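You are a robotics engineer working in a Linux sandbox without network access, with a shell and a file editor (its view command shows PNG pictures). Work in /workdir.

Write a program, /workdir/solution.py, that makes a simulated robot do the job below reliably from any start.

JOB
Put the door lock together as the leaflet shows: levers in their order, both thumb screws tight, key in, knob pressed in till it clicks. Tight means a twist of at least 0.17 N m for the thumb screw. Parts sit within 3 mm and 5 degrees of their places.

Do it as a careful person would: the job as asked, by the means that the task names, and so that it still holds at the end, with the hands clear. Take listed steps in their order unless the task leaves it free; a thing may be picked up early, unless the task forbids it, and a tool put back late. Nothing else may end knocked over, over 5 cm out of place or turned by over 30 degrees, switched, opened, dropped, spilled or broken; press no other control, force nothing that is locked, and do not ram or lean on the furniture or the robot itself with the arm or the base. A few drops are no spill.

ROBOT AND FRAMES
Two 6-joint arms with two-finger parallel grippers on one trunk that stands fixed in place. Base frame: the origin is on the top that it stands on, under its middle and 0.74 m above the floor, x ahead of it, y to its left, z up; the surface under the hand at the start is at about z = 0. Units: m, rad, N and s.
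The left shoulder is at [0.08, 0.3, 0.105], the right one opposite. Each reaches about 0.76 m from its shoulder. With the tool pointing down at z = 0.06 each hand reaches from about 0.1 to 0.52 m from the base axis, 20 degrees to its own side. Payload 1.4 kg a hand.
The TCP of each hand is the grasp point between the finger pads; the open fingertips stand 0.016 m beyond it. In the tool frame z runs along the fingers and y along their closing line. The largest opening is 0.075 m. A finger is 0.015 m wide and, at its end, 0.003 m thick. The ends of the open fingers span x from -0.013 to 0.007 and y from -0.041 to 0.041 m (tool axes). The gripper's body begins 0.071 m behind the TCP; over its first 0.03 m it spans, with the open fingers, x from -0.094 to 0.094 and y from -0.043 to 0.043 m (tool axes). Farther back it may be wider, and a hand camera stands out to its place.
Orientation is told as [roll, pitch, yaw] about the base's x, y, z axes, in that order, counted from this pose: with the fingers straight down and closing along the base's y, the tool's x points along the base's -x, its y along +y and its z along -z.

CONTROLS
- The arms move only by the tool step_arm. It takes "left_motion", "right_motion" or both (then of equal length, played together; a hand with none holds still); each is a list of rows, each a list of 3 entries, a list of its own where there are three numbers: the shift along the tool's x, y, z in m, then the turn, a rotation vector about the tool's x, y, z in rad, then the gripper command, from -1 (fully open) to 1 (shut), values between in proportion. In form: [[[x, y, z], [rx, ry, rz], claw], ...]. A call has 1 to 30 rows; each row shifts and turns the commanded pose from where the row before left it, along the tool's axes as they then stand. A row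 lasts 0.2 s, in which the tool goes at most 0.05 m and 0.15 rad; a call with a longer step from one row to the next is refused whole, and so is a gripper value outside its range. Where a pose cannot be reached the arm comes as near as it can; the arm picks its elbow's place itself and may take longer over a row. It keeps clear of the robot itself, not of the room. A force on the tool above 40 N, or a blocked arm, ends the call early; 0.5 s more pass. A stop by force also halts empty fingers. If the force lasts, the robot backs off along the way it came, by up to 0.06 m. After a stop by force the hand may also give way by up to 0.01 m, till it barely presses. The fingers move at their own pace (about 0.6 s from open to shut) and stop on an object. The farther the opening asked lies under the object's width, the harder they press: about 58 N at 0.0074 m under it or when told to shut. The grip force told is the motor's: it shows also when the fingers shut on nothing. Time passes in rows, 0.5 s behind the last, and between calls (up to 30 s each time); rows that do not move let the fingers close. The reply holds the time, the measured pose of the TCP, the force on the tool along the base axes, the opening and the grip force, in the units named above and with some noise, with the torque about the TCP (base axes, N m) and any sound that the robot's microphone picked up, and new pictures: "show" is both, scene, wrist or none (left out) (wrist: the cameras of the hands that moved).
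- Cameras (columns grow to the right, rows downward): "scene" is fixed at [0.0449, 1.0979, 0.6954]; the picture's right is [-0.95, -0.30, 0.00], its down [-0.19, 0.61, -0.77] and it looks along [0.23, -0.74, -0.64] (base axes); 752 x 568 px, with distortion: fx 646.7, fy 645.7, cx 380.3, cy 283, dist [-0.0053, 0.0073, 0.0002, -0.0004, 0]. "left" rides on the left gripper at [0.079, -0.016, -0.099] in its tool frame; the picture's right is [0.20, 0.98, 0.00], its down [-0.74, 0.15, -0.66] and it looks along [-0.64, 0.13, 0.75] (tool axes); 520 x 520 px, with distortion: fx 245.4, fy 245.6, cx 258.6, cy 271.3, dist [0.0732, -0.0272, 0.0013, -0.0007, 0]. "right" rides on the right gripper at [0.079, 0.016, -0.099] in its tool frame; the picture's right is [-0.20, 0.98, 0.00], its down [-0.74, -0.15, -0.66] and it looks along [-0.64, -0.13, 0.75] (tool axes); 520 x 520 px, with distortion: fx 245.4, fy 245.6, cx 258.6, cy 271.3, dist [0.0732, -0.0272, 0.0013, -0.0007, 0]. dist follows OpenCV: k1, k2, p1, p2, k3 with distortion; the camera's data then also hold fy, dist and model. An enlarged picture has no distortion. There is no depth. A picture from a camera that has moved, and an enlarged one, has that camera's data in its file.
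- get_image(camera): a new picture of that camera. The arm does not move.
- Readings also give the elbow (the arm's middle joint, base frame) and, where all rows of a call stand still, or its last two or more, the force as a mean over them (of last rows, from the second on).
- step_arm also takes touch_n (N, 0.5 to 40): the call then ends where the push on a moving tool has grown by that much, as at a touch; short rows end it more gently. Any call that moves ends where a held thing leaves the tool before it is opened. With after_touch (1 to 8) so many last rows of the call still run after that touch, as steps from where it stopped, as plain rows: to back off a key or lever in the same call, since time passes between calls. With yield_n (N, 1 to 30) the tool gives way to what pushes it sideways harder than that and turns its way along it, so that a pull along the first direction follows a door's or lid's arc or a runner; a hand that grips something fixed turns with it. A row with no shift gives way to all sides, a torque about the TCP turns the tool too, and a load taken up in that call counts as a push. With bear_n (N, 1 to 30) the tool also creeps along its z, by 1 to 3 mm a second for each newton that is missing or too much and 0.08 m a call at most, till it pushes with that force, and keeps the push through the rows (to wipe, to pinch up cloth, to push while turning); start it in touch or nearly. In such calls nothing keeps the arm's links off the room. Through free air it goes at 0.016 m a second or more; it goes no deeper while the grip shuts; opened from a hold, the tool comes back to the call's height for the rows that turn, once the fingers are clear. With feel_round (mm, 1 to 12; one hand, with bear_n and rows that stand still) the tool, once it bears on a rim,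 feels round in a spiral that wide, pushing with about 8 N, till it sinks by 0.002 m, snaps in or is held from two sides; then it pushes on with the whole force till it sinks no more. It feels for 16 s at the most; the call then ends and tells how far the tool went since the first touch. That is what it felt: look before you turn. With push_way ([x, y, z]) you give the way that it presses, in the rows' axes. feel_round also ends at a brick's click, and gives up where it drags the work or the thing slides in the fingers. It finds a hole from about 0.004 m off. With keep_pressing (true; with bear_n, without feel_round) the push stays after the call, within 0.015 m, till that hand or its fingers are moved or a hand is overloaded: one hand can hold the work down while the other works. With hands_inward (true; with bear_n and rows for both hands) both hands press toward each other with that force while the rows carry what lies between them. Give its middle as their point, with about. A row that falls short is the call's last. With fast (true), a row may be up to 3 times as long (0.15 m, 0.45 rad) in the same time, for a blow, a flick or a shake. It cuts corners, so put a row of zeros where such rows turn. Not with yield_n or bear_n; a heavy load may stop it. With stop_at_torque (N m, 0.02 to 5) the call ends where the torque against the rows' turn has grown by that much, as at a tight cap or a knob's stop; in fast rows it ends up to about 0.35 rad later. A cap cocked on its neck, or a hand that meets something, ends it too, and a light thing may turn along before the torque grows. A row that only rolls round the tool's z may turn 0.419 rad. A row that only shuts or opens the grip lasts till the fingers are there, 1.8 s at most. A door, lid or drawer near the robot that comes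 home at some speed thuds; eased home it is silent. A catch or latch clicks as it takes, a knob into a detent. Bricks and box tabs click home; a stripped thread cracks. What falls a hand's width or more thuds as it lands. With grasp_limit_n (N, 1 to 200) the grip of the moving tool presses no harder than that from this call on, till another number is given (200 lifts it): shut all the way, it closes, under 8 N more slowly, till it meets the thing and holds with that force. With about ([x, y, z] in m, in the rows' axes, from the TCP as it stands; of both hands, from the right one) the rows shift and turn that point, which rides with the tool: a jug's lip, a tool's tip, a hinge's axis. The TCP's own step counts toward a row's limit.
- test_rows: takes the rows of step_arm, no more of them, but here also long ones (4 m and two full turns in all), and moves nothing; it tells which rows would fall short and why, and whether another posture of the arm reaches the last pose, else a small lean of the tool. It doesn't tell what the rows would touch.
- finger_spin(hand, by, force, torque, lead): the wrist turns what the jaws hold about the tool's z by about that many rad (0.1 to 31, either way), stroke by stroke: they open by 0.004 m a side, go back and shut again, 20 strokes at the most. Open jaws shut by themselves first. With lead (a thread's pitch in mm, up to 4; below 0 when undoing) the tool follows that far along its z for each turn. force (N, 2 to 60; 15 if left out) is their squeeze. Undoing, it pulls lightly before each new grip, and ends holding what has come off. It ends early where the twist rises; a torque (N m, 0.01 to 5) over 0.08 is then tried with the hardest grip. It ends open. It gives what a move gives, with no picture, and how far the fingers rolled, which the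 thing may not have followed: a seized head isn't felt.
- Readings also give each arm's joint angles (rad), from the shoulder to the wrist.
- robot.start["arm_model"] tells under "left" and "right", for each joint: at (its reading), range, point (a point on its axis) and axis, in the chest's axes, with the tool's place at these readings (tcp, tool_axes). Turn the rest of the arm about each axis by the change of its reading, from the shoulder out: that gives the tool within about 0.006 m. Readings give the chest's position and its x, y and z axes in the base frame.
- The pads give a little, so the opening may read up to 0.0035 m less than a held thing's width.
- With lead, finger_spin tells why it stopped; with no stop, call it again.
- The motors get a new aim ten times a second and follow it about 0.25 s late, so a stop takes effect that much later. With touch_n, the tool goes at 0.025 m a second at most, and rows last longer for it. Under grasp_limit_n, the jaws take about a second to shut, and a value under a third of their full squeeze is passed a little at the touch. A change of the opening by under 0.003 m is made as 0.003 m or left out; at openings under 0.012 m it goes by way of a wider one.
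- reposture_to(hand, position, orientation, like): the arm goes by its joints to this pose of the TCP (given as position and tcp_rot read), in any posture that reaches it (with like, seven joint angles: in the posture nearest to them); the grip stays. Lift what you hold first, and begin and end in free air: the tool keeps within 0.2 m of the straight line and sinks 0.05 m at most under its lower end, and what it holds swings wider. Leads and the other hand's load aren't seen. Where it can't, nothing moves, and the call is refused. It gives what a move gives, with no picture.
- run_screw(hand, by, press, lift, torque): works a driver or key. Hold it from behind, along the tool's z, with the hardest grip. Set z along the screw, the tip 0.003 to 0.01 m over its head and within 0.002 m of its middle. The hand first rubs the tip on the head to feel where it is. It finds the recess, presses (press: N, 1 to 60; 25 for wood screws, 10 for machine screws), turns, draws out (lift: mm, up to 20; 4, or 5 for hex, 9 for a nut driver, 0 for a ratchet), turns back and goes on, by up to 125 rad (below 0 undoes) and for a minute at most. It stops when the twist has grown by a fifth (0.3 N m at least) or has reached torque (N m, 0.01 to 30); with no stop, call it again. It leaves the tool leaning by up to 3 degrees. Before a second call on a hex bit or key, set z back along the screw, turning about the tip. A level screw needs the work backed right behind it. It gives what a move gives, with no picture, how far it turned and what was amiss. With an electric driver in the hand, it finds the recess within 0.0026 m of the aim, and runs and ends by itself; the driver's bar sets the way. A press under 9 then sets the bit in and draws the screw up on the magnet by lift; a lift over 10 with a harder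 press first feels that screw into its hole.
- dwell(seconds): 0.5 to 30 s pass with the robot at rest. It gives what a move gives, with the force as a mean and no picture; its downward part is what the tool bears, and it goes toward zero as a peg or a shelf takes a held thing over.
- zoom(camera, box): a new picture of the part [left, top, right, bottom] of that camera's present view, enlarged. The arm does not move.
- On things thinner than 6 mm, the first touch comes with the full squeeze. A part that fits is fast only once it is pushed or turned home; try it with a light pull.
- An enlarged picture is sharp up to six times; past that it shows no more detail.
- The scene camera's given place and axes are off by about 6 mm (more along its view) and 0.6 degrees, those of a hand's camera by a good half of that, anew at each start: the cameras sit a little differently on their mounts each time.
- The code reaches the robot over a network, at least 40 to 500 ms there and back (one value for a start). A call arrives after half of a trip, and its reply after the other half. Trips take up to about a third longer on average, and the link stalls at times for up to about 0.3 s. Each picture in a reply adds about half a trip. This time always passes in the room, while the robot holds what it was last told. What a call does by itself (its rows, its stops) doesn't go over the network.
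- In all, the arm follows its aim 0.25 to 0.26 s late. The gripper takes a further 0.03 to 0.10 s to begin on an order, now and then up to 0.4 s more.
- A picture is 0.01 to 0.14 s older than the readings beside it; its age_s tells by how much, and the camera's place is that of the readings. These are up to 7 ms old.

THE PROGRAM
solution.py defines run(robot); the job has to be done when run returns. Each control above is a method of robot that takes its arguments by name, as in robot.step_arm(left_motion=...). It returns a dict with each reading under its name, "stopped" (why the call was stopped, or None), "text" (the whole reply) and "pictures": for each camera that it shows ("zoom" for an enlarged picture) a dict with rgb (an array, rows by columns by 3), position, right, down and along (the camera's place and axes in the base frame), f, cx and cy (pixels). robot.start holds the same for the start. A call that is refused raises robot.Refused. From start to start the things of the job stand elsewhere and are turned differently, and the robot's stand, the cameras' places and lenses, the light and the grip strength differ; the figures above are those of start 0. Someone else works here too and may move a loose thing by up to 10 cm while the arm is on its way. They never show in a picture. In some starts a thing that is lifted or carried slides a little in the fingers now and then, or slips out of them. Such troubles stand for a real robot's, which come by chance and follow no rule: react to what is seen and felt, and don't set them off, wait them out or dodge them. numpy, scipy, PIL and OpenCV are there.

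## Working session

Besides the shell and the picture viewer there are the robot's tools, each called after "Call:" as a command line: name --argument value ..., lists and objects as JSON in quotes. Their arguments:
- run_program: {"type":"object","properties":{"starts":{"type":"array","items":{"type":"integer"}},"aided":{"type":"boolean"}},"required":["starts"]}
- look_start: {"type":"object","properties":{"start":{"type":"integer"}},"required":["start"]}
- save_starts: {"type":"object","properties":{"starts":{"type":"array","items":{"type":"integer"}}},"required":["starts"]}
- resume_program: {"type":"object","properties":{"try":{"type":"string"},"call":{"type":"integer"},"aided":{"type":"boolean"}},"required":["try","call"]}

Start 0 reads:
time: 0.0
left_position: [0.3972, 0.2942, 0.1141]
left_tcp_rot: [-0.01, 0.012, 0.002]
left_ft_force: [1.0, 0.2, 0.1]
left_wrist_torque: [0.01, 0.01, -0.05]
left_finger_gap: 0.075
left_grasp_force: 0.0
left_joint angles: [0.01, 0.44, 0.0, 1.333, 1.382, 1.56, 0.012]
left_elbow: [0.192, 0.2989, 0.3439]
right_position: [0.3983, -0.2944, 0.1216]
right_tcp_rot: [0.01, 0.021, -0.005]
right_ft_force: [-0.7, 0.7, 0.4]
right_wrist_torque: [0.02, -0.01, -0.03]
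right_finger_gap: 0.075
right_grasp_force: 0.1
right_joint angles: [0.01, 0.452, 0.0, 1.285, 1.424, 1.56, 0.016]
right_elbow: [0.195, -0.2989, 0.3419]
chest position: [0.0001, -0.0001, 0.1051]
chest axes: [[1.0, 0.0, 0.0], [0.0, 1.0, 0.0], [0.0, 0.0, 1.0]]
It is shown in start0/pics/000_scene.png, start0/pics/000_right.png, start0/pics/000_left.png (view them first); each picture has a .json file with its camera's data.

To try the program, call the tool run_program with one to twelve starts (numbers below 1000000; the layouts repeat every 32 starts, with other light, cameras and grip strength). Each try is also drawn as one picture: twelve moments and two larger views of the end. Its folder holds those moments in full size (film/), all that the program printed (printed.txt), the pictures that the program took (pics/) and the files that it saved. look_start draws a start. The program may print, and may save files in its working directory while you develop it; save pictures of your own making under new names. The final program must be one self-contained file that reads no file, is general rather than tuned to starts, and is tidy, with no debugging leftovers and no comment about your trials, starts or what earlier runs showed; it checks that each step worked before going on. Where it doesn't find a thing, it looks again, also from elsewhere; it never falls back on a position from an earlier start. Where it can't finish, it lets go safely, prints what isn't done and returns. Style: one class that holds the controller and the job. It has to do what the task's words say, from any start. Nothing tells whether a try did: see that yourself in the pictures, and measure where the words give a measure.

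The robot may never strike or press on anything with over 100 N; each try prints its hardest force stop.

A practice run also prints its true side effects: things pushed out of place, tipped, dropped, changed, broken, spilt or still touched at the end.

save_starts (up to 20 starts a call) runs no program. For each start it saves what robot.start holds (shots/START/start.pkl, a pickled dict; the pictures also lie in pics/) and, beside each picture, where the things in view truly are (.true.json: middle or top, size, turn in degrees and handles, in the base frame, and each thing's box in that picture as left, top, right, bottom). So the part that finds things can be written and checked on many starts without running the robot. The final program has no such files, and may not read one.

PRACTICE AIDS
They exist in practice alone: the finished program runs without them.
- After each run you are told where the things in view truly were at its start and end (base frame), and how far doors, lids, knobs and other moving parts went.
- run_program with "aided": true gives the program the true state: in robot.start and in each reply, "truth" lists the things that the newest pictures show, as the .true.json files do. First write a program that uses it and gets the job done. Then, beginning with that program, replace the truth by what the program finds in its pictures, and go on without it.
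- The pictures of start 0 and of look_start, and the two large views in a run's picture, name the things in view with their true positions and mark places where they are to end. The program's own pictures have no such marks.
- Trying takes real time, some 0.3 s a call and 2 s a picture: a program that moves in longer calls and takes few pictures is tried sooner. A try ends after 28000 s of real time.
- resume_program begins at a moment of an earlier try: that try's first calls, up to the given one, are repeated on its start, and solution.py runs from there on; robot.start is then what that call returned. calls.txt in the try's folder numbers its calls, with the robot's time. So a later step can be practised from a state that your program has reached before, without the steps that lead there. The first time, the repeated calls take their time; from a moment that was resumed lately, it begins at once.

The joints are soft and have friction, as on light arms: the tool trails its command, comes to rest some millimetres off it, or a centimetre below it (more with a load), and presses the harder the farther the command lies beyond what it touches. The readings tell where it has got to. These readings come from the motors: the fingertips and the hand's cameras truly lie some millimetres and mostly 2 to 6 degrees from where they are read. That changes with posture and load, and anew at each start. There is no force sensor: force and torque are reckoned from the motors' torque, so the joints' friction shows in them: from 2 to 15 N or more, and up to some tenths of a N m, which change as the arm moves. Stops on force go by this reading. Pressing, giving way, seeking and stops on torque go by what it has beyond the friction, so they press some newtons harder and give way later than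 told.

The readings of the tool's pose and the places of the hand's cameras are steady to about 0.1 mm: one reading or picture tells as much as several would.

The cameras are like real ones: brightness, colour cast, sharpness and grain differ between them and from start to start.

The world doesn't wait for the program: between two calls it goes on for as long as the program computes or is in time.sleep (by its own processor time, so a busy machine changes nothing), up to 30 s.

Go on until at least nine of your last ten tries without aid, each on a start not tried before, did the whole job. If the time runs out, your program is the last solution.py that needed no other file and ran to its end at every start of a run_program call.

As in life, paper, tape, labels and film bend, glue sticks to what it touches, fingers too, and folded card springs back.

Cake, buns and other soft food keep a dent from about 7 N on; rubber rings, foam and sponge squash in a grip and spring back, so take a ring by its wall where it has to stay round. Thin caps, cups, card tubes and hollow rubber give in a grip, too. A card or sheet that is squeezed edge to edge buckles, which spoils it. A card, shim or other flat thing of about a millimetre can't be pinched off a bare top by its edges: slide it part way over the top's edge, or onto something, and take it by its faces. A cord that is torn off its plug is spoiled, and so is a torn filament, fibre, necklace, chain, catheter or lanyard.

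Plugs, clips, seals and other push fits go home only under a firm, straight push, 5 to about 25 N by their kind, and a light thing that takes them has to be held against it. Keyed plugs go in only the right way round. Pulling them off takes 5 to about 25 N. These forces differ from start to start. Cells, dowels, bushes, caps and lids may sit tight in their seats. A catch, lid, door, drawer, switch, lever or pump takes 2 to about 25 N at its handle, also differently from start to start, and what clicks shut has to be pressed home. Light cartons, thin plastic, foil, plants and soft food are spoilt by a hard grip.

```bash
cd /workdir; ls -laR . | head -50; for f in start0/pics/*.json; do echo $f; cat $f; echo; done; nproc; free -g; python3 -V
```

```text
.:
total 16
drwxr-xr-x  4 agent agent 4096 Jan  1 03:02 .
drwxr-xr-x 22 root  root  4096 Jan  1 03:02 ..
drwxr-xr-x  2 agent agent 4096 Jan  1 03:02 pics
drwxr-xr-x  3 agent agent 4096 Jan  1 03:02 start0

./pics:
total 8
drwxr-xr-x 2 agent agent 4096 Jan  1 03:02 .
drwxr-xr-x 4 agent agent 4096 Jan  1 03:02 ..

./start0:
total 12
drwxr-xr-x 3 agent agent 4096 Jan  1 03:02 .
drwxr-xr-x 4 agent agent 4096 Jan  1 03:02 ..
drwxr-xr-x 2 agent agent 4096 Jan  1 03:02 pics

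./start0/pics:
total 1300
drwxr-xr-x 2 agent agent   4096 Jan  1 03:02 .
drwxr-xr-x 3 agent agent   4096 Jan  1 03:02 ..
-rw-r--r-- 1 agent agent    276 Jan  1  1970 000_left.json
-rw-r--r-- 1 agent agent 340495 Jan  1  1970 000_left.png
-rw-r--r-- 1 agent agent    277 Jan  1  1970 000_right.json
-rw-r--r-- 1 agent agent 384433 Jan  1  1970 000_right.png
-rw-r--r-- 1 agent agent    278 Jan  1  1970 000_scene.json
-rw-r--r-- 1 agent agent 578797 Jan  1  1970 000_scene.png
start0/pics/000_left.json
{"position": [0.3194, 0.2787, 0.2149], "right": [-0.2032, 0.9791, -0.0075], "down": [0.7469, 0.16, 0.6454], "along": [0.6331, 0.1257, -0.7638], "f": 245.4, "cx": 258.6, "cy": 271.3, "fy": 245.6, "dist": [0.0732, -0.0272, 0.0013, -0.0007, 0], "model": "radial", "age_s": 0.118}
start0/pics/000_right.json
{"position": [0.3218, -0.2786, 0.2217], "right": [0.2088, 0.9779, 0.0061], "down": [0.7508, -0.1643, 0.6399], "along": [0.6267, -0.129, -0.7685], "f": 245.4, "cx": 258.6, "cy": 271.3, "fy": 245.6, "dist": [0.0732, -0.0272, 0.0013, -0.0007, 0], "model": "radial", "age_s": 0.12}
start0/pics/000_scene.json
{"position": [0.0449, 1.0979, 0.6954], "right": [-0.9544, -0.2984, 0.0], "down": [-0.1896, 0.6065, -0.7721], "along": [0.2304, -0.7369, -0.6355], "f": 646.7, "cx": 380.3, "cy": 283.0, "fy": 645.7, "dist": [-0.0053, 0.0073, 0.0002, -0.0004, 0], "model": "radial", "age_s": 0.128}
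2
               total        used        free      shared  buff/cache   available
Mem:               3           0           3           0           0           3
Swap:              0           0           0
Python 3.13.15
```

View /workdir/start0/pics/000_scene.png

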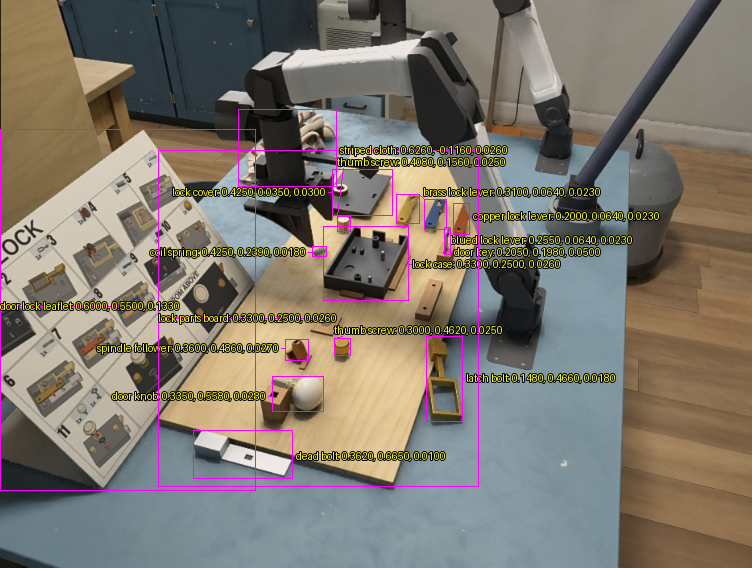

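View /workdir/start0/pics/000_right.png

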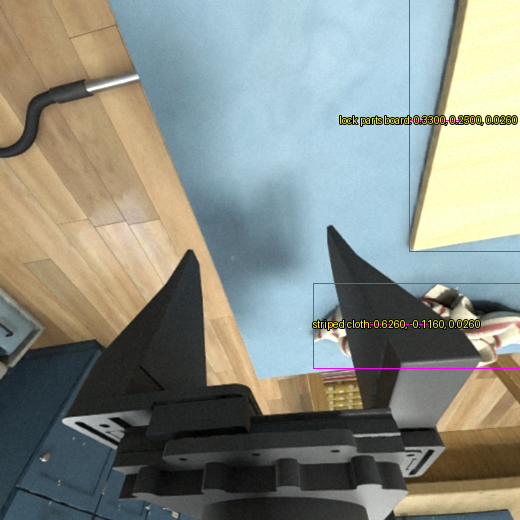

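View /workdir/start0/pics/000_left.png

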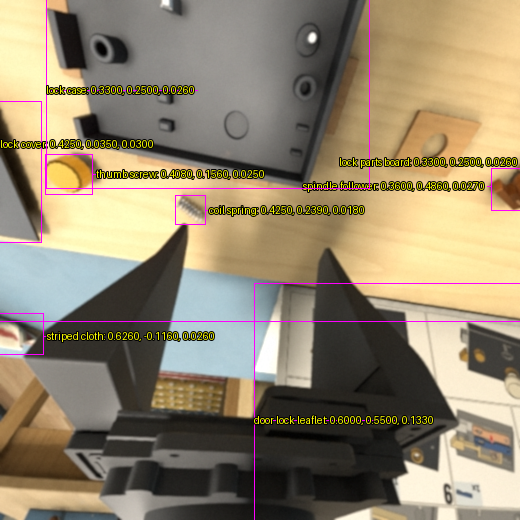

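Call:
save_starts --starts '[0,1,2,3,4,5,6,7,8,9,10,11,12,13,14,15]'

```text
shots/0: start.pkl, pics/000_scene.true.json, pics/000_right.true.json, pics/000_left.true.json
shots/1: start.pkl, pics/000_scene.true.json, pics/000_right.true.json, pics/000_left.true.json
shots/2: start.pkl, pics/000_scene.true.json, pics/000_right.true.json, pics/000_left.true.json
shots/3: start.pkl, pics/000_scene.true.json, pics/000_right.true.json, pics/000_left.true.json
shots/4: start.pkl, pics/000_scene.true.json, pics/000_right.true.json, pics/000_left.true.json
shots/5: start.pkl, pics/000_scene.true.json, pics/000_right.true.json, pics/000_left.true.json
shots/6: start.pkl, pics/000_scene.true.json, pics/000_right.true.json, pics/000_left.true.json
shots/7: start.pkl, pics/000_scene.true.json, pics/000_right.true.json, pics/000_left.true.json
shots/8: start.pkl, pics/000_scene.true.json, pics/000_right.true.json, pics/000_left.true.json
shots/9: start.pkl, pics/000_scene.true.json, pics/000_right.true.json, pics/000_left.true.json
shots/10: start.pkl, pics/000_scene.true.json, pics/000_right.true.json, pics/000_left.true.json
shots/11: start.pkl, pics/000_scene.true.json, pics/000_right.true.json, pics/000_left.true.json
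shots/12: start.pkl, pics/000_scene.true.json, pics/000_right.true.json, pics/000_left.true.json
shots/13: start.pkl, pics/000_scene.true.json, pics/000_right.true.json, pics/000_left.true.json
shots/14: start.pkl, pics/000_scene.true.json, pics/000_right.true.json, pics/000_left.true.json
shots/15: start.pkl, pics/000_scene.true.json, pics/000_right.true.json, pics/000_left.true.json
```

Call:
look_start --start 1

```text
time: 0.0
left_position: [0.1863, 0.6296, 0.1107]
left_tcp_rot: [0.003, 0.009, 0.016]
left_ft_force: [-0.4, -1.2, 0.5]
left_wrist_torque: [0.0, 0.02, 0.02]
left_finger_gap: 0.075
left_grasp_force: 0.0
left_joint angles: [-1.091, 0.386, 0.0, 1.421, 1.335, 1.58, -1.073]
left_elbow: [0.1151, 0.4062, 0.35]
right_position: [0.3987, -0.2953, 0.1224]
right_tcp_rot: [0.009, 0.018, -0.004]
right_ft_force: [0.7, 0.1, -1.0]
right_wrist_torque: [0.0, -0.01, 0.0]
right_finger_gap: 0.075
right_grasp_force: 0.0
right_joint angles: [0.009, 0.452, 0.0, 1.283, 1.424, 1.562, 0.012]
right_elbow: [0.195, -0.2988, 0.343]
chest position: [-0.0001, -0.0001, 0.105]
chest axes: [[1.0, 0.0, 0.0], [0.0, 1.0, 0.0], [0.0, 0.0, 1.0]]
pictures: runs/002_start1/pics/000_scene.png, runs/002_start1/pics/000_right.png, runs/002_start1/pics/000_left.png
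```

```bash
cd /workdir; cat shots/0/pics/000_scene.true.json; echo; python3 -c "
import pickle
d=pickle.load(open('shots/0/start.pkl','rb'))
for k,v in d.items():
    if k=='pictures':
        for c,p in v.items(): print(c,{a:(b.shape if hasattr(b,'shape') else b) for a,b in p.items()})
    else: print(k,repr(v))
"; pip list 2>/dev/null
```

```text
{"time_s": 0.0, "things": [{"name": "latch bolt", "centre": [0.148, 0.466, 0.018], "size": [0.135, 0.042, 0.019], "yaw": -70.0, "tilt": 12, "foot_top_z": [0.0, 0.036], "box": [426, 336, 462, 421]}, {"name": "spindle follower", "centre": [0.36, 0.486, 0.027], "size": [0.026, 0.028, 0.028], "yaw": 157.0, "tilt": 25, "foot_top_z": [0.009, 0.045], "box": [285, 339, 308, 360]}, {"name": "coil spring", "centre": [0.425, 0.239, 0.018], "size": [0.026, 0.011, 0.011], "yaw": -123.0, "tilt": 0, "foot_top_z": [0.012, 0.023], "box": [312, 246, 326, 256]}, {"name": "dead bolt", "centre": [0.362, 0.665, 0.01], "size": [0.125, 0.024, 0.019], "yaw": 1.0, "tilt": 0, "foot_top_z": [0.0, 0.019], "box": [193, 430, 292, 478]}, {"name": "brass lock lever", "centre": [0.31, 0.064, 0.023], "size": [0.1, 0.022, 0.004], "yaw": -90.0, "tilt": 0, "foot_top_z": [0.021, 0.026], "box": [396, 194, 419, 223]}, {"name": "copper lock lever", "centre": [0.2, 0.064, 0.023], "size": [0.1, 0.022, 0.004], "yaw": -90.0, "tilt": 0, "foot_top_z": [0.021, 0.026], "box": [453, 203, 469, 234]}, {"name": "blued lock lever", "centre": [0.255, 0.064, 0.023], "size": [0.1, 0.022, 0.004], "yaw": -90.0, "tilt": 0, "foot_top_z": [0.021, 0.026], "box": [424, 199, 446, 229]}, {"name": "lock cover", "centre": [0.425, 0.035, 0.03], "size": [0.152, 0.104, 0.018], "yaw": -90.0, "tilt": 0, "foot_top_z": [0.021, 0.039], "box": [332, 169, 392, 215]}, {"name": "door key", "centre": [0.205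, 0.198, 0.05], "size": [0.029, 0.006, 0.075], "yaw": -90.0, "tilt": 4, "foot_top_z": [0.011, 0.088], "box": [444, 227, 450, 254]}, {"name": "thumb screw", "centre": [0.408, 0.156, 0.025], "size": [0.023, 0.023, 0.025], "yaw": 93.0, "tilt": 0, "foot_top_z": [0.012, 0.037], "box": [337, 216, 350, 231]}, {"name": "thumb screw", "centre": [0.3, 0.462, 0.025], "size": [0.023, 0.023, 0.025], "yaw": 45.0, "tilt": 0, "foot_top_z": [0.012, 0.037], "box": [334, 338, 350, 355]}, {"name": "door knob", "centre": [0.335, 0.558, 0.028], "size": [0.046, 0.046, 0.084], "yaw": -87.0, "tilt": 75, "foot_top_z": [-0.014, 0.07], "box": [272, 376, 323, 411]}, {"name": "lock case", "centre": [0.33, 0.25, 0.026], "size": [0.152, 0.104, 0.027], "yaw": -90.0, "tilt": 0, "foot_top_z": [0.012, 0.039], "box": [323, 226, 408, 300]}, {"name": "lock parts board", "centre": [0.33, 0.25, 0.026], "size": [0.8, 0.33, 0.052], "yaw": -90.0, "tilt": 0, "foot_top_z": [0.0, 0.052], "box": [158, 150, 478, 486]}, {"name": "striped cloth", "centre": [0.626, -0.116, 0.026], "corners": [[0.653, 0.046, 0.001], [0.559, -0.204, 0.004], [0.62, -0.26, 0.015], [0.688, 0.039, 0.005]], "top_z": 0.08, "own_corners": [[0.558, -0.107, 0.001], [0.621, -0.235, 0.001], [0.604, -0.209, 0.057], [0.653, 0.046, 0.001]], "lies_open": 0.18, "box": [238, 109, 336, 186]}, {"name": "door lock leaflet", "centre": [0.6, 0.55, 0.133], "size": [0.42, 0.193, 0.265], "yaw": -90.0, "tilt": 0, "foot_top_z": [0.0, 0.265], "box": [0, 129, 255, 490]}]}
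stopped None
text 'time: 0.0\nleft_position: [0.3972, 0.2942, 0.1141]\nleft_tcp_rot: [-0.01, 0.012, 0.002]\nleft_ft_force: [1.0, 0.2, 0.1]\nleft_wrist_torque: [0.01, 0.01, -0.05]\nleft_finger_gap: 0.075\nleft_grasp_force: 0.0\nleft_joint angles: [0.01, 0.44, 0.0, 1.333, 1.382, 1.56, 0.012]\nleft_elbow: [0.192, 0.2989, 0.3439]\nright_position: [0.3983, -0.2944, 0.1216]\nright_tcp_rot: [0.01, 0.021, -0.005]\nright_ft_force: [-0.7, 0.7, 0.4]\nright_wrist_torque: [0.02, -0.01, -0.03]\nright_finger_gap: 0.075\nright_grasp_force: 0.1\nright_joint angles: [0.01, 0.452, 0.0, 1.285, 1.424, 1.56, 0.016]\nright_elbow: [0.195, -0.2989, 0.3419]\nchest position: [0.0001, -0.0001, 0.1051]\nchest axes: [[1.0, 0.0, 0.0], [0.0, 1.0, 0.0], [0.0, 0.0, 1.0]]'
time 0.0
left_position [0.3972, 0.2942, 0.1141]
left_tcp_rot [-0.01, 0.012, 0.002]
left_ft_force [1.0, 0.2, 0.1]
left_wrist_torque [0.01, 0.01, -0.05]
left_finger_gap 0.075
left_grasp_force 0.0
left_joint angles [0.01, 0.44, 0.0, 1.333, 1.382, 1.56, 0.012]
left_elbow [0.192, 0.2989, 0.3439]
right_position [0.3983, -0.2944, 0.1216]
right_tcp_rot [0.01, 0.021, -0.005]
right_ft_force [-0.7, 0.7, 0.4]
right_wrist_torque [0.02, -0.01, -0.03]
right_finger_gap 0.075
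right_grasp_force 0.1
right_joint angles [0.01, 0.452, 0.0, 1.285, 1.424, 1.56, 0.016]
right_elbow [0.195, -0.2989, 0.3419]
chest position [0.0001, -0.0001, 0.1051]
chest axes [[1.0, 0.0, 0.0], [0.0, 1.0, 0.0], [0.0, 0.0, 1.0]]
scene {'position': (3,), 'right': (3,), 'down': (3,), 'along': (3,), 'f': 646.7, 'cx': 380.3, 'cy': 283.0, 'fy': 645.7, 'dist': (5,), 'model': 'radial', 'age_s': 0.128, 'rgb': (568, 752, 3)}
right {'position': (3,), 'right': (3,), 'down': (3,), 'along': (3,), 'f': 245.4, 'cx': 258.6, 'cy': 271.3, 'fy': 245.6, 'dist': (5,), 'model': 'radial', 'age_s': 0.12, 'rgb': (520, 520, 3)}
left {'position': (3,), 'right': (3,), 'down': (3,), 'along': (3,), 'f': 245.4, 'cx': 258.6, 'cy': 271.3, 'fy': 245.6, 'dist': (5,), 'model': 'radial', 'age_s': 0.118, 'rgb': (520, 520, 3)}
arm_model {'left': {'at': [0.011, 0.43912, 0.00017, 1.33343, 1.38178, 1.55998, 0.01222], 'range': [[-2.58309, 3.01942], [-1.53589, 2.05949], [0.0, 0.0], [0.03491, 3.05433], [-1.53589, 1.53589], [0.03491, 3.10669], [-2.05949, 2.05949]], 'point': [[0.06, 0.3, -0.0409], [0.08, 0.2998, 0.0], [0.08, 0.2998, 0.0], [0.1922, 0.2985, 0.239], [0.4443, 0.2958, 0.2487], [0.4828, 0.2954, 0.1742], [0.4429, 0.2954, 0.1394]], 'axis': [[0.0, 0.0, -1.0], [0.0109, 0.9999, 0.0], [0.0, 0.0, 0.0], [0.0109, 0.9999, 0.0], [0.0109, 0.9999, 0.0], [0.9999, -0.0109, -0.0128], [0.0129, 0.0107, 0.9999]], 'slides': [False, False, False, False, False, False, False], 'tcp': [0.3972, 0.294, 0.009], 'tool_axes': [[-0.9999, -0.0013, 0.0129], [-0.0015, 0.9999, -0.0107], [-0.0129, -0.0107, -0.9999]]}, 'right': {'at': [0.00995, 0.45274, 0.0, 1.28439, 1.42454, 1.5605, 0.01501], 'range': [[-2.58309, 3.01942], [-1.53589, 2.05949], [0.0, 0.0], [0.03491, 3.05433], [-1.53589, 1.53589], [0.03491, 3.10669], [-2.05949, 2.05949]], 'point':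 [[0.06, -0.3, -0.0409], [0.08, -0.2998, 0.0], [0.08, -0.2998, 0.0], [0.1955, -0.2986, 0.2374], [0.447, -0.2961, 0.256], [0.485, -0.2958, 0.1812], [0.4448, -0.2958, 0.1468]], 'axis': [[0.0, 0.0, 1.0], [-0.01, 1.0, 0.0], [0.0, 0.0, 0.0], [-0.01, 1.0, 0.0], [-0.01, 1.0, 0.0], [-0.9998, -0.01, 0.0201], [-0.0202, 0.01, -0.9997]], 'slides': [False, False, False, False, False, False, False], 'tcp': [0.3982, -0.2943, 0.0167], 'tool_axes': [[-0.9998, 0.005, 0.0203], [0.0052, 0.9999, 0.0099], [-0.0202, 0.01, -0.9997]]}}
```

View /workdir/runs/002_start1/pics/000_scene.png

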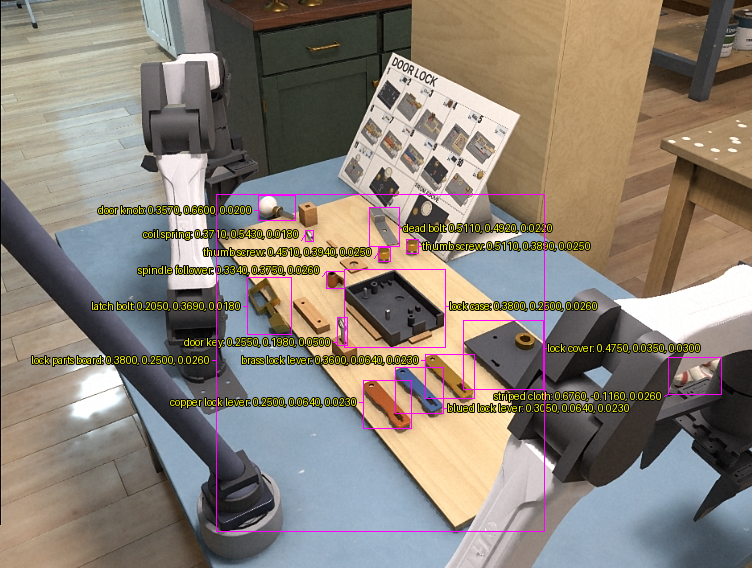

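Call:
save_starts --starts '[16,17,18,19,20,21,22,23,24,25,26,27,28,29,30,31]'

```text
shots/16: start.pkl, pics/000_scene.true.json, pics/000_right.true.json, pics/000_left.true.json
shots/17: start.pkl, pics/000_scene.true.json, pics/000_right.true.json, pics/000_left.true.json
shots/18: start.pkl, pics/000_scene.true.json, pics/000_right.true.json, pics/000_left.true.json
shots/19: start.pkl, pics/000_scene.true.json, pics/000_right.true.json, pics/000_left.true.json
shots/20: start.pkl, pics/000_scene.true.json, pics/000_right.true.json, pics/000_left.true.json
shots/21: start.pkl, pics/000_scene.true.json, pics/000_right.true.json, pics/000_left.true.json
shots/22: start.pkl, pics/000_scene.true.json, pics/000_right.true.json, pics/000_left.true.json
shots/23: start.pkl, pics/000_scene.true.json, pics/000_right.true.json, pics/000_left.true.json
shots/24: start.pkl, pics/000_scene.true.json, pics/000_right.true.json, pics/000_left.true.json
shots/25: start.pkl, pics/000_scene.true.json, pics/000_right.true.json, pics/000_left.true.json
shots/26: start.pkl, pics/000_scene.true.json, pics/000_right.true.json, pics/000_left.true.json
shots/27: start.pkl, pics/000_scene.true.json, pics/000_right.true.json, pics/000_left.true.json
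shots/28: start.pkl, pics/000_scene.true.json, pics/000_right.true.json, pics/000_left.true.json
shots/29: start.pkl, pics/000_scene.true.json, pics/000_right.true.json, pics/000_left.true.json
shots/30: start.pkl, pics/000_scene.true.json, pics/000_right.true.json, pics/000_left.true.json
shots/31: start.pkl, pics/000_scene.true.json, pics/000_right.true.json, pics/000_left.true.json
```

```bash
cd /workdir; mkdir -p tools view; cat > tools/summ.py <<'E'
import json,pickle,glob,numpy as np,collections
T=collections.defaultdict(list)
for s in range(32):
    d=pickle.load(open(f'shots/{s}/start.pkl','rb'))
    p=d['pictures']['scene']
    print(s,'L',d['left_position'],d['left_tcp_rot'],'R',d['right_position'],'cam',p['position'],p['f'],p['rgb'].shape, d['pictures']['left']['f'],d['pictures']['left']['rgb'].shape, d['chest position'])
    seen={}
    for c in ['scene','left','right']:
        for t in json.load(open(f'shots/{s}/pics/000_{c}.true.json'))['things']:
            seen[(t['name'],tuple(t['centre']))]=t
    for (n,_),t in seen.items(): T[n].append((s,t))
for n,l in T.items():
    print(n,len(l))
    for s,t in l: print('   ',s,t['centre'],t.get('size'),t.get('yaw'),t.get('tilt'),t.get('foot_top_z'))
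E
python3 tools/summ.py > view/summ.txt; head -200 view/summ.txt
```

```text
0 L [0.3972, 0.2942, 0.1141] [-0.01, 0.012, 0.002] R [0.3983, -0.2944, 0.1216] cam [0.0449 1.0979 0.6954] 646.7 (568, 752, 3) 245.4 (520, 520, 3) [0.0001, -0.0001, 0.1051]
1 L [0.1863, 0.6296, 0.1107] [0.003, 0.009, 0.016] R [0.3987, -0.2953, 0.1224] cam [-0.1407 -0.5605  0.7634] 717.0 (568, 752, 3) 245.4 (520, 520, 3) [-0.0001, -0.0001, 0.105]
2 L [0.1859, 0.6295, 0.109] [0.003, 0.011, 0.019] R [0.3982, -0.2949, 0.1216] cam [-0.0946 -0.2856  1.0382] 741.7 (568, 752, 3) 245.4 (520, 520, 3) [0.0002, 0.0001, 0.105]
3 L [0.3977, 0.2941, 0.1139] [-0.01, 0.01, 0.004] R [0.3986, -0.2944, 0.1219] cam [-0.5701  0.9983  1.0607] 750.6 (568, 752, 3) 245.4 (520, 520, 3) [0.0002, -0.0, 0.1049]
4 L [0.3976, 0.2942, 0.1144] [-0.011, 0.01, 0.003] R [0.3982, -0.2949, 0.1218] cam [-0.0382  1.3034  0.9327] 750.6 (568, 752, 3) 245.4 (520, 520, 3) [0.0001, -0.0, 0.105]
5 L [0.3979, 0.2934, 0.1145] [-0.012, 0.01, 0.004] R [0.3983, -0.2951, 0.122] cam [-0.0463  0.3959  1.1517] 580.9 (568, 752, 3) 245.4 (520, 520, 3) [-0.0001, 0.0, 0.105]
6 L [0.1862, 0.6296, 0.1018] [0.004, 0.009, 0.015] R [0.3978, -0.2945, 0.1212] cam [-0.163  -0.2437  1.0256] 743.2 (568, 752, 3) 245.4 (520, 520, 3) [-0.0, 0.0001, 0.105]
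7 L [0.3977, 0.2943, 0.1095] [-0.014, 0.007, 0.005] R [0.3979, -0.2949, 0.1215] cam [-0.2283  1.207   0.9874] 750.6 (568, 752, 3) 245.4 (520, 520, 3) [-0.0001, 0.0002, 0.1049]
8 L [0.3976, 0.2943, 0.1135] [-0.011, 0.011, 0.002] R [0.3982, -0.2946, 0.1218] cam [-0.5547  1.0547  0.9759] 750.6 (568, 752, 3) 245.4 (520, 520, 3) [0.0001, 0.0002, 0.105]
9 L [0.3978, 0.2941, 0.1148] [-0.012, 0.011, 0.005] R [0.3981, -0.2946, 0.1221] cam [-0.0266  0.9079  0.7996] 663.7 (568, 752, 3) 245.4 (520, 520, 3) [-0.0001, 0.0, 0.105]
10 L [0.3973, 0.2943, 0.1143] [-0.011, 0.014, 0.003] R [0.3986, -0.2952, 0.1217] cam [-0.073   1.2868  0.9531] 750.6 (568, 752, 3) 245.4 (520, 520, 3) [-0.0002, 0.0001, 0.1051]
11 L [0.1863, 0.63, 0.1088] [0.005, 0.009, 0.019] R [0.3977, -0.2942, 0.1221] cam [-0.0512 -0.4217  0.9707] 750.6 (568, 752, 3) 245.4 (520, 520, 3) [0.0, 0.0001, 0.105]
12 L [0.3977, 0.2945, 0.1137] [-0.01, 0.011, 0.005] R [0.3986, -0.2941, 0.1217] cam [-0.2272  0.7412  0.9529] 654.3 (568, 752, 3) 245.4 (520, 520, 3) [0.0001, 0.0002, 0.105]
13 L [0.3971, 0.2948, 0.1102] [-0.012, 0.01, 0.005] R [0.3984, -0.2938, 0.1217] cam [-0.0097  1.3911  0.8658] 750.6 (568, 752, 3) 245.4 (520, 520, 3) [-0.0, -0.0, 0.1051]
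14 L [0.3971, 0.2944, 0.1149] [-0.012, 0.012, 0.003] R [0.3977, -0.2942, 0.1224] cam [0.0183 0.957  0.8238] 684.5 (568, 752, 3) 245.4 (520, 520, 3) [-0.0, 0.0001, 0.1051]
15 L [0.3978, 0.2938, 0.1136] [-0.014, 0.012, 0.004] R [0.3984, -0.2945, 0.1218] cam [-0.0848  0.8795  0.8227] 661.6 (568, 752, 3) 245.4 (520, 520, 3) [-0.0001, -0.0001, 0.105]
16 L [0.3974, 0.2942, 0.1107] [-0.01, 0.014, 0.005] R [0.3991, -0.2948, 0.1213] cam [-0.3902  0.9264  1.1962] 750.6 (568, 752, 3) 245.4 (520, 520, 3) [0.0002, 0.0001, 0.105]
17 L [0.398, 0.2938, 0.1158] [-0.012, 0.01, 0.005] R [0.3981, -0.2949, 0.1231] cam [-0.0867 -0.4672  0.9002] 750.6 (568, 752, 3) 245.4 (520, 520, 3) [-0.0001, 0.0, 0.1049]
18 L [0.3974, 0.2944, 0.1145] [-0.01, 0.01, 0.005] R [0.3977, -0.2944, 0.1216] cam [-0.2814  1.2006  0.9942] 750.6 (568, 752, 3) 245.4 (520, 520, 3) [0.0, -0.0, 0.105]
19 L [0.3973, 0.2943, 0.1142] [-0.012, 0.012, 0.005] R [0.3983, -0.2953, 0.1217] cam [-0.2341  1.1071  1.0955] 750.6 (568, 752, 3) 245.4 (520, 520, 3) [-0.0, -0.0001, 0.105]
20 L [0.1863, 0.6292, 0.1099] [0.004, 0.009, 0.016] R [0.3976, -0.2944, 0.1223] cam [-0.2371 -0.5062  0.763 ] 750.6 (568, 752, 3) 245.4 (520, 520, 3) [-0.0001, 0.0002, 0.1051]
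21 L [0.3978, 0.2938, 0.1147] [-0.01, 0.011, 0.005] R [0.3987, -0.2949, 0.1217] cam [-0.0759  1.0502  0.7205] 644.8 (568, 752, 3) 245.4 (520, 520, 3) [-0.0001, 0.0, 0.105]
22 L [0.1865, 0.63, 0.1116] [0.004, 0.007, 0.016] R [0.3981, -0.2951, 0.124] cam [-0.0739 -0.4939  0.8292] 692.0 (568, 752, 3) 245.4 (520, 520, 3) [-0.0, -0.0001, 0.105]
23 L [0.3972, 0.2942, 0.1141] [-0.012, 0.014, 0.005] R [0.3984, -0.2948, 0.1219] cam [-0.5448  1.1195  0.9778] 750.6 (568, 752, 3) 245.4 (520, 520, 3) [-0.0001, 0.0002, 0.105]
24 L [0.3979, 0.2946, 0.1144] [-0.009, 0.013, 0.007] R [0.3977, -0.2943, 0.1222] cam [0.0629 0.9909 0.8224] 729.7 (568, 752, 3) 245.4 (520, 520, 3) [-0.0, 0.0, 0.105]
25 L [0.3975, 0.2939, 0.1079] [-0.01, 0.01, 0.005] R [0.3987, -0.2947, 0.1212] cam [0.0653 1.1084 0.7182] 648.0 (568, 752, 3) 245.4 (520, 520, 3) [0.0, 0.0001, 0.105]
26 L [0.3981, 0.2934, 0.1133] [-0.012, 0.009, 0.004] R [0.399, -0.2956, 0.1222] cam [-0.1583  1.0264  0.7541] 660.7 (568, 752, 3) 245.4 (520, 520, 3) [-0.0, 0.0001, 0.1049]
27 L [0.1859, 0.6291, 0.1093] [0.004, 0.01, 0.018] R [0.398, -0.2967, 0.1224] cam [-0.2456 -0.4807  0.7285] 710.0 (568, 752, 3) 245.4 (520, 520, 3) [0.0001, 0.0001, 0.1051]
28 L [0.3984, 0.294, 0.11] [-0.011, 0.009, 0.002] R [0.3986, -0.2946, 0.1221] cam [0.1336 0.9474 0.8458] 613.2 (568, 752, 3) 245.4 (520, 520, 3) [-0.0001, 0.0001, 0.105]
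29 L [0.3974, 0.2943, 0.1206] [-0.011, 0.012, 0.005] R [0.3973, -0.2947, 0.1265] cam [-0.2376  1.333   1.4314] 750.6 (568, 752, 3) 245.4 (520, 520, 3) [-0.0, -0.0001, 0.1048]
30 L [0.3982, 0.2943, 0.1142] [-0.011, 0.01, 0.002] R [0.3974, -0.2947, 0.1223] cam [-0.2338  0.7159  0.9719] 678.1 (568, 752, 3) 245.4 (520, 520, 3) [0.0001, 0.0001, 0.1049]
31 L [0.398, 0.2937, 0.1177] [-0.014, 0.012, 0.006] R [0.3985, -0.2946, 0.1243] cam [0.044  0.9953 0.8702] 656.7 (568, 752, 3) 245.4 (520, 520, 3) [0.0, -0.0002, 0.1051]
latch bolt 32
    0 [0.148, 0.466, 0.018] [0.135, 0.042, 0.019] -70.0 12 [0.0, 0.036]
    1 [0.205, 0.369, 0.018] [0.135, 0.042, 0.019] -96.0 27 [-0.004, 0.039]
    2 [0.465, 0.637, 0.022] [0.135, 0.042, 0.019] 95.0 0 [0.012, 0.031]
    3 [0.179, 0.366, 0.022] [0.135, 0.042, 0.019] -91.0 0 [0.012, 0.031]
    4 [0.435, 0.495, 0.022] [0.135, 0.042, 0.019] -90.0 0 [0.012, 0.031]
    5 [0.424, 0.49, 0.022] [0.135, 0.042, 0.019] -60.0 0 [0.012, 0.031]
    6 [0.441, 0.377, 0.022] [0.135, 0.042, 0.019] 75.0 0 [0.012, 0.031]
    7 [0.435, 0.495, 0.022] [0.135, 0.042, 0.019] -90.0 0 [0.012, 0.031]
    8 [0.433, 0.479, 0.022] [0.135, 0.042, 0.019] -105.0 0 [0.012, 0.031]
    9 [0.435, 0.495, 0.022] [0.135, 0.042, 0.019] -90.0 0 [0.012, 0.031]
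    10 [0.455, 0.365, 0.022] [0.135, 0.042, 0.019] 82.0 0 [0.012, 0.031]
    11 [0.485, 0.495, 0.022] [0.135, 0.042, 0.019] -90.0 0 [0.012, 0.031]
    12 [0.427, 0.42, 0.022] [0.135, 0.042, 0.019] 78.0 0 [0.012, 0.031]
    13 [0.435, 0.495, 0.022] [0.135, 0.042, 0.019] -90.0 0 [0.012, 0.031]
    14 [0.191, 0.477, 0.022] [0.135, 0.042, 0.019] 45.0 0 [0.012, 0.031]
    15 [0.435, 0.495, 0.022] [0.135, 0.042, 0.019] -90.0 0 [0.012, 0.031]
    16 [0.456, 0.482, 0.022] [0.135, 0.042, 0.019] -96.0 0 [0.012, 0.031]
    17 [0.435, 0.495, 0.022] [0.135, 0.042, 0.019] -90.0 0 [0.012, 0.031]
    18 [0.435, 0.495, 0.022] [0.135, 0.042, 0.019] -90.0 0 [0.012, 0.031]
    19 [0.486, 0.481, 0.022] [0.135, 0.042, 0.019] -108.0 0 [0.012, 0.031]
    20 [0.435, 0.495, 0.022] [0.135, 0.042, 0.019] -90.0 0 [0.012, 0.031]
    21 [0.424, 0.46, 0.022] [0.135, 0.042, 0.019] 72.0 0 [0.012, 0.031]
    22 [0.435, 0.495, 0.022] [0.135, 0.042, 0.019] -90.0 0 [0.012, 0.031]
    23 [0.445, 0.619, 0.022] [0.135, 0.042, 0.019] 113.0 0 [0.012, 0.031]
    24 [0.423, 0.416, 0.022] [0.135, 0.042, 0.019] -117.0 0 [0.012, 0.031]
    25 [0.416, 0.454, 0.022] [0.135, 0.042, 0.019] -90.0 0 [0.012, 0.031]
    26 [0.42, 0.39, 0.022] [0.135, 0.042, 0.019] 87.0 0 [0.012, 0.031]
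    27 [0.505, 0.498, 0.022] [0.135, 0.042, 0.019] -81.0 0 [0.012, 0.031]
    28 [0.435, 0.495, 0.022] [0.135, 0.042, 0.019] -90.0 0 [0.012, 0.031]
    29 [0.5, 0.235, 0.021] [0.135, 0.042, 0.019] -27.0 10 [-0.001, 0.042]
    30 [0.408, 0.466, 0.022] [0.135, 0.042, 0.019] 129.0 0 [0.012, 0.031]
    31 [0.435, 0.495, 0.022] [0.135, 0.042, 0.019] -90.0 0 [0.012, 0.031]
spindle follower 32
    0 [0.36, 0.486, 0.027] [0.026, 0.028, 0.028] 157.0 25 [0.009, 0.045]
    1 [0.334, 0.375, 0.026] [0.026, 0.028, 0.028] -168.0 0 [0.012, 0.04]
    2 [0.537, 0.197, 0.026] [0.026, 0.028, 0.028] 121.0 0 [0.012, 0.04]
    3 [0.381, 0.662, 0.014] [0.026, 0.028, 0.028] -60.0 0 [0.0, 0.028]
    4 [0.521, 0.138, 0.01] [0.026, 0.028, 0.028] 81.0 90 [-0.007, 0.028]
    5 [0.237, 0.384, 0.026] [0.026, 0.028, 0.028] 175.0 0 [0.012, 0.04]
    6 [0.175, 0.403, 0.026] [0.026, 0.028, 0.028] -144.0 0 [0.012, 0.04]
    7 [0.378, 0.406, 0.026] [0.026, 0.028, 0.028] -109.0 0 [0.012, 0.04]
    8 [0.172, 0.396, 0.026] [0.026, 0.028, 0.028] 164.0 0 [0.012, 0.04]
    9 [0.145, 0.472, 0.014] [0.026, 0.028, 0.028] -124.0 0 [0.0, 0.028]
    10 [0.41, 0.667, 0.014] [0.026, 0.028, 0.028] -51.0 0 [0.0, 0.028]
    11 [0.403, 0.522, 0.026] [0.026, 0.028, 0.028] -111.0 4 [0.011, 0.041]
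    12 [0.283, 0.357, 0.026] [0.026, 0.028, 0.028] -50.0 0 [0.012, 0.04]
    13 [0.133, 0.323, 0.01] [0.026, 0.028, 0.028] -54.0 90 [-0.007, 0.028]
    14 [0.402, 0.374, 0.026] [0.026, 0.028, 0.028] 62.0 0 [0.012, 0.04]
    15 [0.44, 0.239, 0.026] [0.026, 0.028, 0.028] -19.0 0 [0.012, 0.04]
    16 [0.425, 0.614, 0.026] [0.026, 0.028, 0.028] -165.0 0 [0.012, 0.04]
    17 [0.415, 0.332, 0.026] [0.026, 0.028, 0.028] -98.0 0 [0.012, 0.04]
    18 [0.25, 0.636, 0.026] [0.026, 0.028, 0.028] 9.0 0 [0.012, 0.04]
    19 [0.524, 0.247, 0.026] [0.026, 0.028, 0.028] -178.0 0 [0.012, 0.04]
    20 [0.224, 0.53, 0.026] [0.026, 0.028, 0.028] -117.0 0 [0.012, 0.04]
    21 [0.281, 0.368, 0.026] [0.026, 0.028, 0.028] 95.0 0 [0.012, 0.04]
    22 [0.301, 0.435, 0.026] [0.026, 0.028, 0.028] 41.0 0 [0.012, 0.04]
    23 [0.246, 0.395, 0.026] [0.026, 0.028, 0.028] -8.0 0 [0.012, 0.04]
    24 [0.284, 0.608, 0.026] [0.026, 0.028, 0.028] 77.0 0 [0.012, 0.04]
    25 [0.468, 0.377, 0.026] [0.026, 0.028, 0.028] -103.0 0 [0.012, 0.04]
    26 [0.205, 0.491, 0.026] [0.026, 0.028, 0.028] -119.0 0 [0.012, 0.04]
    27 [0.424, 0.417, 0.027] [0.026, 0.028, 0.028] 14.0 6 [0.011, 0.042]
    28 [0.514, 0.18, 0.015] [0.026, 0.028, 0.028] -82.0 25 [-0.004, 0.034]
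    29 [0.188, 0.459, 0.026] [0.026, 0.028, 0.028] -155.0 0 [0.012, 0.04]
    30 [0.353, 0.69, 0.014] [0.026, 0.028, 0.028] -131.0 0 [0.0, 0.028]
    31 [0.449, 0.268, 0.026] [0.026, 0.028, 0.028] -36.0 0 [0.012, 0.04]
coil spring 32
    0 [0.425, 0.239, 0.018] [0.026, 0.011, 0.011] -123.0 0 [0.012, 0.023]
    1 [0.371, 0.543, 0.018] [0.026, 0.011, 0.011] -99.0 0 [0.012, 0.023]
    2 [0.474, 0.199, 0.018] [0.026, 0.011, 0.011] 108.0 0 [0.012, 0.023]
    3 [0.243, 0.369, 0.018] [0.026, 0.011, 0.011] -93.0 0 [0.012, 0.023]
    4 [0.424, 0.629, 0.018] [0.026, 0.011, 0.011] -120.0 0 [0.012, 0.023]
    5 [0.21, 0.503, 0.018] [0.026, 0.011, 0.011] 114.0 0 [0.012, 0.023]
    6 [0.245, 0.252, 0.018] [0.026, 0.011, 0.011] 82.0 0 [0.012, 0.023]
    7 [0.505, 0.267, 0.006] [0.026, 0.011, 0.011] -81.0 30 [-0.002, 0.013]
    8 [0.392, 0.361, 0.018] [0.026, 0.011, 0.011] -62.0 0 [0.012, 0.023]
    9 [0.439, 0.285, 0.018] [0.026, 0.011, 0.011] 49.0 0 [0.012, 0.023]
    10 [0.534, 0.271, 0.006] [0.026, 0.011, 0.011] 20.0 0 [0.0, 0.011]
    11 [0.458, 0.198, 0.018] [0.026, 0.011, 0.011] -160.0 0 [0.012, 0.023]
    12 [0.356, 0.371, 0.018] [0.026, 0.011, 0.011] 11.0 0 [0.012, 0.023]
    13 [0.39, 0.389, 0.018] [0.026, 0.011, 0.011] 142.0 0 [0.012, 0.023]
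    14 [0.285, 0.376, 0.018] [0.026, 0.011, 0.011] 162.0 0 [0.012, 0.023]
    15 [0.194, 0.413, 0.018] [0.026, 0.011, 0.011] -80.0 0 [0.012, 0.023]
    16 [0.171, 0.322, 0.018] [0.026, 0.011, 0.011] 129.0 0 [0.012, 0.023]
    17 [0.31, 0.362, 0.018] [0.026, 0.011, 0.011] 23.0 0 [0.012, 0.023]
    18 [0.459, 0.308, 0.018] [0.026, 0.011, 0.011] 27.0 0 [0.012, 0.023]
    19 [0.229, 0.543, 0.018] [0.026, 0.011, 0.011] 32.0 0 [0.012, 0.023]
    20 [0.509, 0.305, 0.006] [0.026, 0.011, 0.011] -86.0 90 [0.0, 0.011]
    21 [0.211, 0.52, 0.018] [0.026, 0.011, 0.011] 104.0 0 [0.012, 0.023]
    22 [0.422, 0.2, 0.018] [0.026, 0.011, 0.011] -30.0 0 [0.012, 0.023]
    23 [0.132, 0.435, 0.006] [0.026, 0.011, 0.011] 41.0 0 [0.0, 0.011]
    24 [0.184, 0.456, 0.018] [0.026, 0.011, 0.011] -66.0 0 [0.012, 0.023]
    25 [0.418, 0.357, 0.018] [0.026, 0.011, 0.011] -170.0 0 [0.012, 0.023]
    26 [0.243, 0.303, 0.018] [0.026, 0.011, 0.011] -40.0 0 [0.012, 0.023]
    27 [0.178, 0.389, 0.006] [0.026, 0.011, 0.011] -3.0 0 [0.0, 0.011]
    28 [0.468, 0.402, 0.018] [0.026, 0.011, 0.011] 52.0 0 [0.012, 0.023]
    29 [0.385, 0.448, 0.018] [0.026, 0.011, 0.011] -14.0 0 [0.012, 0.023]
    30 [0.449, 0.273, 0.018] [0.026, 0.011, 0.011] 110.0 0 [0.012, 0.023]
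    31 [0.463, 0.39, 0.018] [0.026, 0.011, 0.011] -133.0 0 [0.012, 0.023]
dead bolt 32
    0 [0.362, 0.665, 0.01] [0.125, 0.024, 0.019] 1.0 0 [0.0, 0.019]
    1 [0.511, 0.492, 0.022] [0.125, 0.024, 0.019] 76.0 0 [0.012, 0.031]
    2 [0.234, 0.43, 0.022] [0.125, 0.024, 0.019] 92.0 0 [0.012, 0.031]
    3 [0.263, 0.497, 0.022] [0.125, 0.024, 0.019] 132.0 0 [0.012, 0.031]
    4 [0.203, 0.6, 0.022] [0.125, 0.024, 0.019] 12.0 0 [0.012, 0.031]
    5 [0.267, 0.478, 0.022] [0.125, 0.024, 0.019] -101.0 0 [0.012, 0.031]
    6 [0.245, 0.57, 0.022] [0.125, 0.024, 0.019] 178.0 0 [0.012, 0.031]
    7 [0.173, 0.532, 0.022] [0.125, 0.024, 0.019] -75.0 0 [0.012, 0.031]
    8 [0.445, 0.263, 0.022] [0.125, 0.024, 0.019] -64.0 0 [0.012, 0.031]
    9 [0.25, 0.475, 0.022] [0.125, 0.024, 0.019] -16.0 0 [0.012, 0.031]
    10 [0.202, 0.451, 0.022] [0.125, 0.024, 0.019] 18.0 0 [0.012, 0.031]
    11 [0.212, 0.444, 0.021] [0.125, 0.024, 0.019] 111.0 20 [0.0, 0.042]
    12 [0.225, 0.488, 0.022] [0.125, 0.024, 0.019] 78.0 0 [0.012, 0.031]
    13 [0.32, 0.672, 0.017] [0.125, 0.024, 0.019] 18.0 7 [0.0, 0.034]
    14 [0.232, 0.624, 0.022] [0.125, 0.024, 0.019] -53.0 0 [0.012, 0.031]
    15 [0.476, 0.332, 0.022] [0.125, 0.024, 0.019] -89.0 0 [0.012, 0.031]
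    16 [0.212, 0.377, 0.022] [0.125, 0.024, 0.019] 170.0 0 [0.012, 0.031]
    17 [0.283, 0.45, 0.022] [0.125, 0.024, 0.019] -91.0 0 [0.012, 0.031]
    18 [0.255, 0.55, 0.022] [0.125, 0.024, 0.019] -34.0 0 [0.012, 0.031]
    19 [0.201, 0.452, 0.018] [0.125, 0.024, 0.019] 113.0 14 [0.0, 0.037]
    20 [0.135, 0.408, 0.01] [0.125, 0.024, 0.019] 80.0 0 [0.0, 0.019]
    21 [0.282, 0.62, 0.022] [0.125, 0.024, 0.019] 82.0 0 [0.012, 0.031]
    22 [0.4, 0.705, 0.016] [0.125, 0.024, 0.019] -115.0 6 [0.0, 0.032]
    23 [0.205, 0.535, 0.022] [0.125, 0.024, 0.019] 81.0 0 [0.012, 0.031]
    24 [0.293, 0.471, 0.022] [0.125, 0.024, 0.019] -115.0 0 [0.012, 0.031]
    25 [0.176, 0.465, 0.025] [0.125, 0.024, 0.019] 180.0 14 [0.0, 0.049]
    26 [0.29, 0.477, 0.022] [0.125, 0.024, 0.019] -75.0 0 [0.012, 0.031]
    27 [0.339, 0.491, 0.022] [0.125, 0.024, 0.019] 49.0 0 [0.012, 0.031]
    28 [0.419, 0.648, 0.022] [0.125, 0.024, 0.019] -91.0 0 [0.012, 0.031]
    29 [0.272, 0.59, 0.022] [0.125, 0.024, 0.019] 71.0 0 [0.012, 0.031]
    30 [0.305, 0.442, 0.022] [0.125, 0.024, 0.019] 95.0 0 [0.012, 0.031]
    31 [0.199, 0.538, 0.022] [0.125, 0.024, 0.019] -12.0 0 [0.012, 0.031]
brass lock lever 32
    0 [0.31, 0.064, 0.023] [0.1, 0.022, 0.004] -90.0 0 [0.021, 0.026]
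    1 [0.36, 0.064, 0.023] [0.1, 0.022, 0.004] -90.0 0 [0.021, 0.026]
    2 [0.36, 0.064, 0.023] [0.1, 0.022, 0.004] -90.0 0 [0.021, 0.026]
    3 [0.31, 0.064, 0.023] [0.1, 0.022, 0.004] -90.0 0 [0.021, 0.026]
    4 [0.31, 0.064, 0.023] [0.1, 0.022, 0.004] -90.0 0 [0.021, 0.026]
    5 [0.31, 0.064, 0.023] [0.1, 0.022, 0.004] -90.0 0 [0.021, 0.026]
    6 [0.31, 0.064, 0.023] [0.1, 0.022, 0.004] -90.0 0 [0.021, 0.026]
    7 [0.31, 0.064, 0.023] [0.1, 0.022, 0.004] -90.0 0 [0.021, 0.026]
    8 [0.31, 0.064, 0.023] [0.1, 0.022, 0.004] -90.0 0 [0.021, 0.026]
    9 [0.31, 0.064, 0.023] [0.1, 0.022, 0.004] -90.0 0 [0.021, 0.026]
    10 [0.31, 0.064, 0.023] [0.1, 0.022, 0.004] -90.0 0 [0.021, 0.026]
    11 [0.36, 0.064, 0.023] [0.1, 0.022, 0.004] -90.0 0 [0.021, 0.026]
    12 [0.31, 0.064, 0.023] [0.1, 0.022, 0.004] -90.0 0 [0.021, 0.026]
    13 [0.31, 0.064, 0.023] [0.1, 0.022, 0.004] -90.0 0 [0.021, 0.026]
    14 [0.31, 0.064, 0.023] [0.1, 0.022, 0.004] -90.0 0 [0.021, 0.026]
    15 [0.31, 0.064, 0.023] [0.1, 0.022, 0.004] -90.0 0 [0.021, 0.026]
    16 [0.31, 0.064, 0.023] [0.1, 0.022, 0.004] -90.0 0 [0.021, 0.026]
    17 [0.31, 0.064, 0.023] [0.1, 0.022, 0.004] -90.0 0 [0.021, 0.026]
    18 [0.31, 0.064, 0.023] [0.1, 0.022, 0.004] -90.0 0 [0.021, 0.026]
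    19 [0.36, 0.064, 0.023] [0.1, 0.022, 0.004] -90.0 0 [0.021, 0.026]
    20 [0.31, 0.064, 0.023] [0.1, 0.022, 0.004] -90.0 0 [0.021, 0.026]
    21 [0.31, 0.064, 0.023] [0.1, 0.022, 0.004] -90.0 0 [0.021, 0.026]
    22 [0.31, 0.064, 0.023] [0.1, 0.022, 0.004] -90.0 0 [0.021, 0.026]
    23 [0.31, 0.064, 0.023] [0.1, 0.022, 0.004] -90.0 0 [0.021, 0.026]
    24 [0.31, 0.064, 0.023] [0.1, 0.022, 0.004] -90.0 0 [0.021, 0.026]
    25 [0.31, 0.064, 0.023] [0.1, 0.022, 0.004] -90.0 0 [0.021, 0.026]
    26 [0.31, 0.064, 0.023] [0.1, 0.022, 0.004] -90.0 0 [0.021, 0.026]
    27 [0.36, 0.064, 0.023] [0.1, 0.022, 0.004] -90.0 0 [0.021, 0.026]
    28 [0.31, 0.064, 0.023] [0.1, 0.022, 0.004] -90.0 0 [0.021, 0.026]
    29 [0.31, 0.064, 0.023] [0.1, 0.022, 0.004] -90.0 0 [0.021, 0.026]
    30 [0.31, 0.064, 0.023] [0.1, 0.022, 0.004] -90.0 0 [0.021, 0.026]
    31 [0.31, 0.064, 0.023] [0.1, 0.022, 0.004] -90.0 0 [0.021, 0.026]
copper lock lever 28
    0 [0.2, 0.064, 0.023] [0.1, 0.022, 0.004] -90.0 0 [0.021, 0.026]
    1 [0.25, 0.064, 0.023] [0.1, 0.022, 0.004] -90.0 0 [0.021, 0.026]
```

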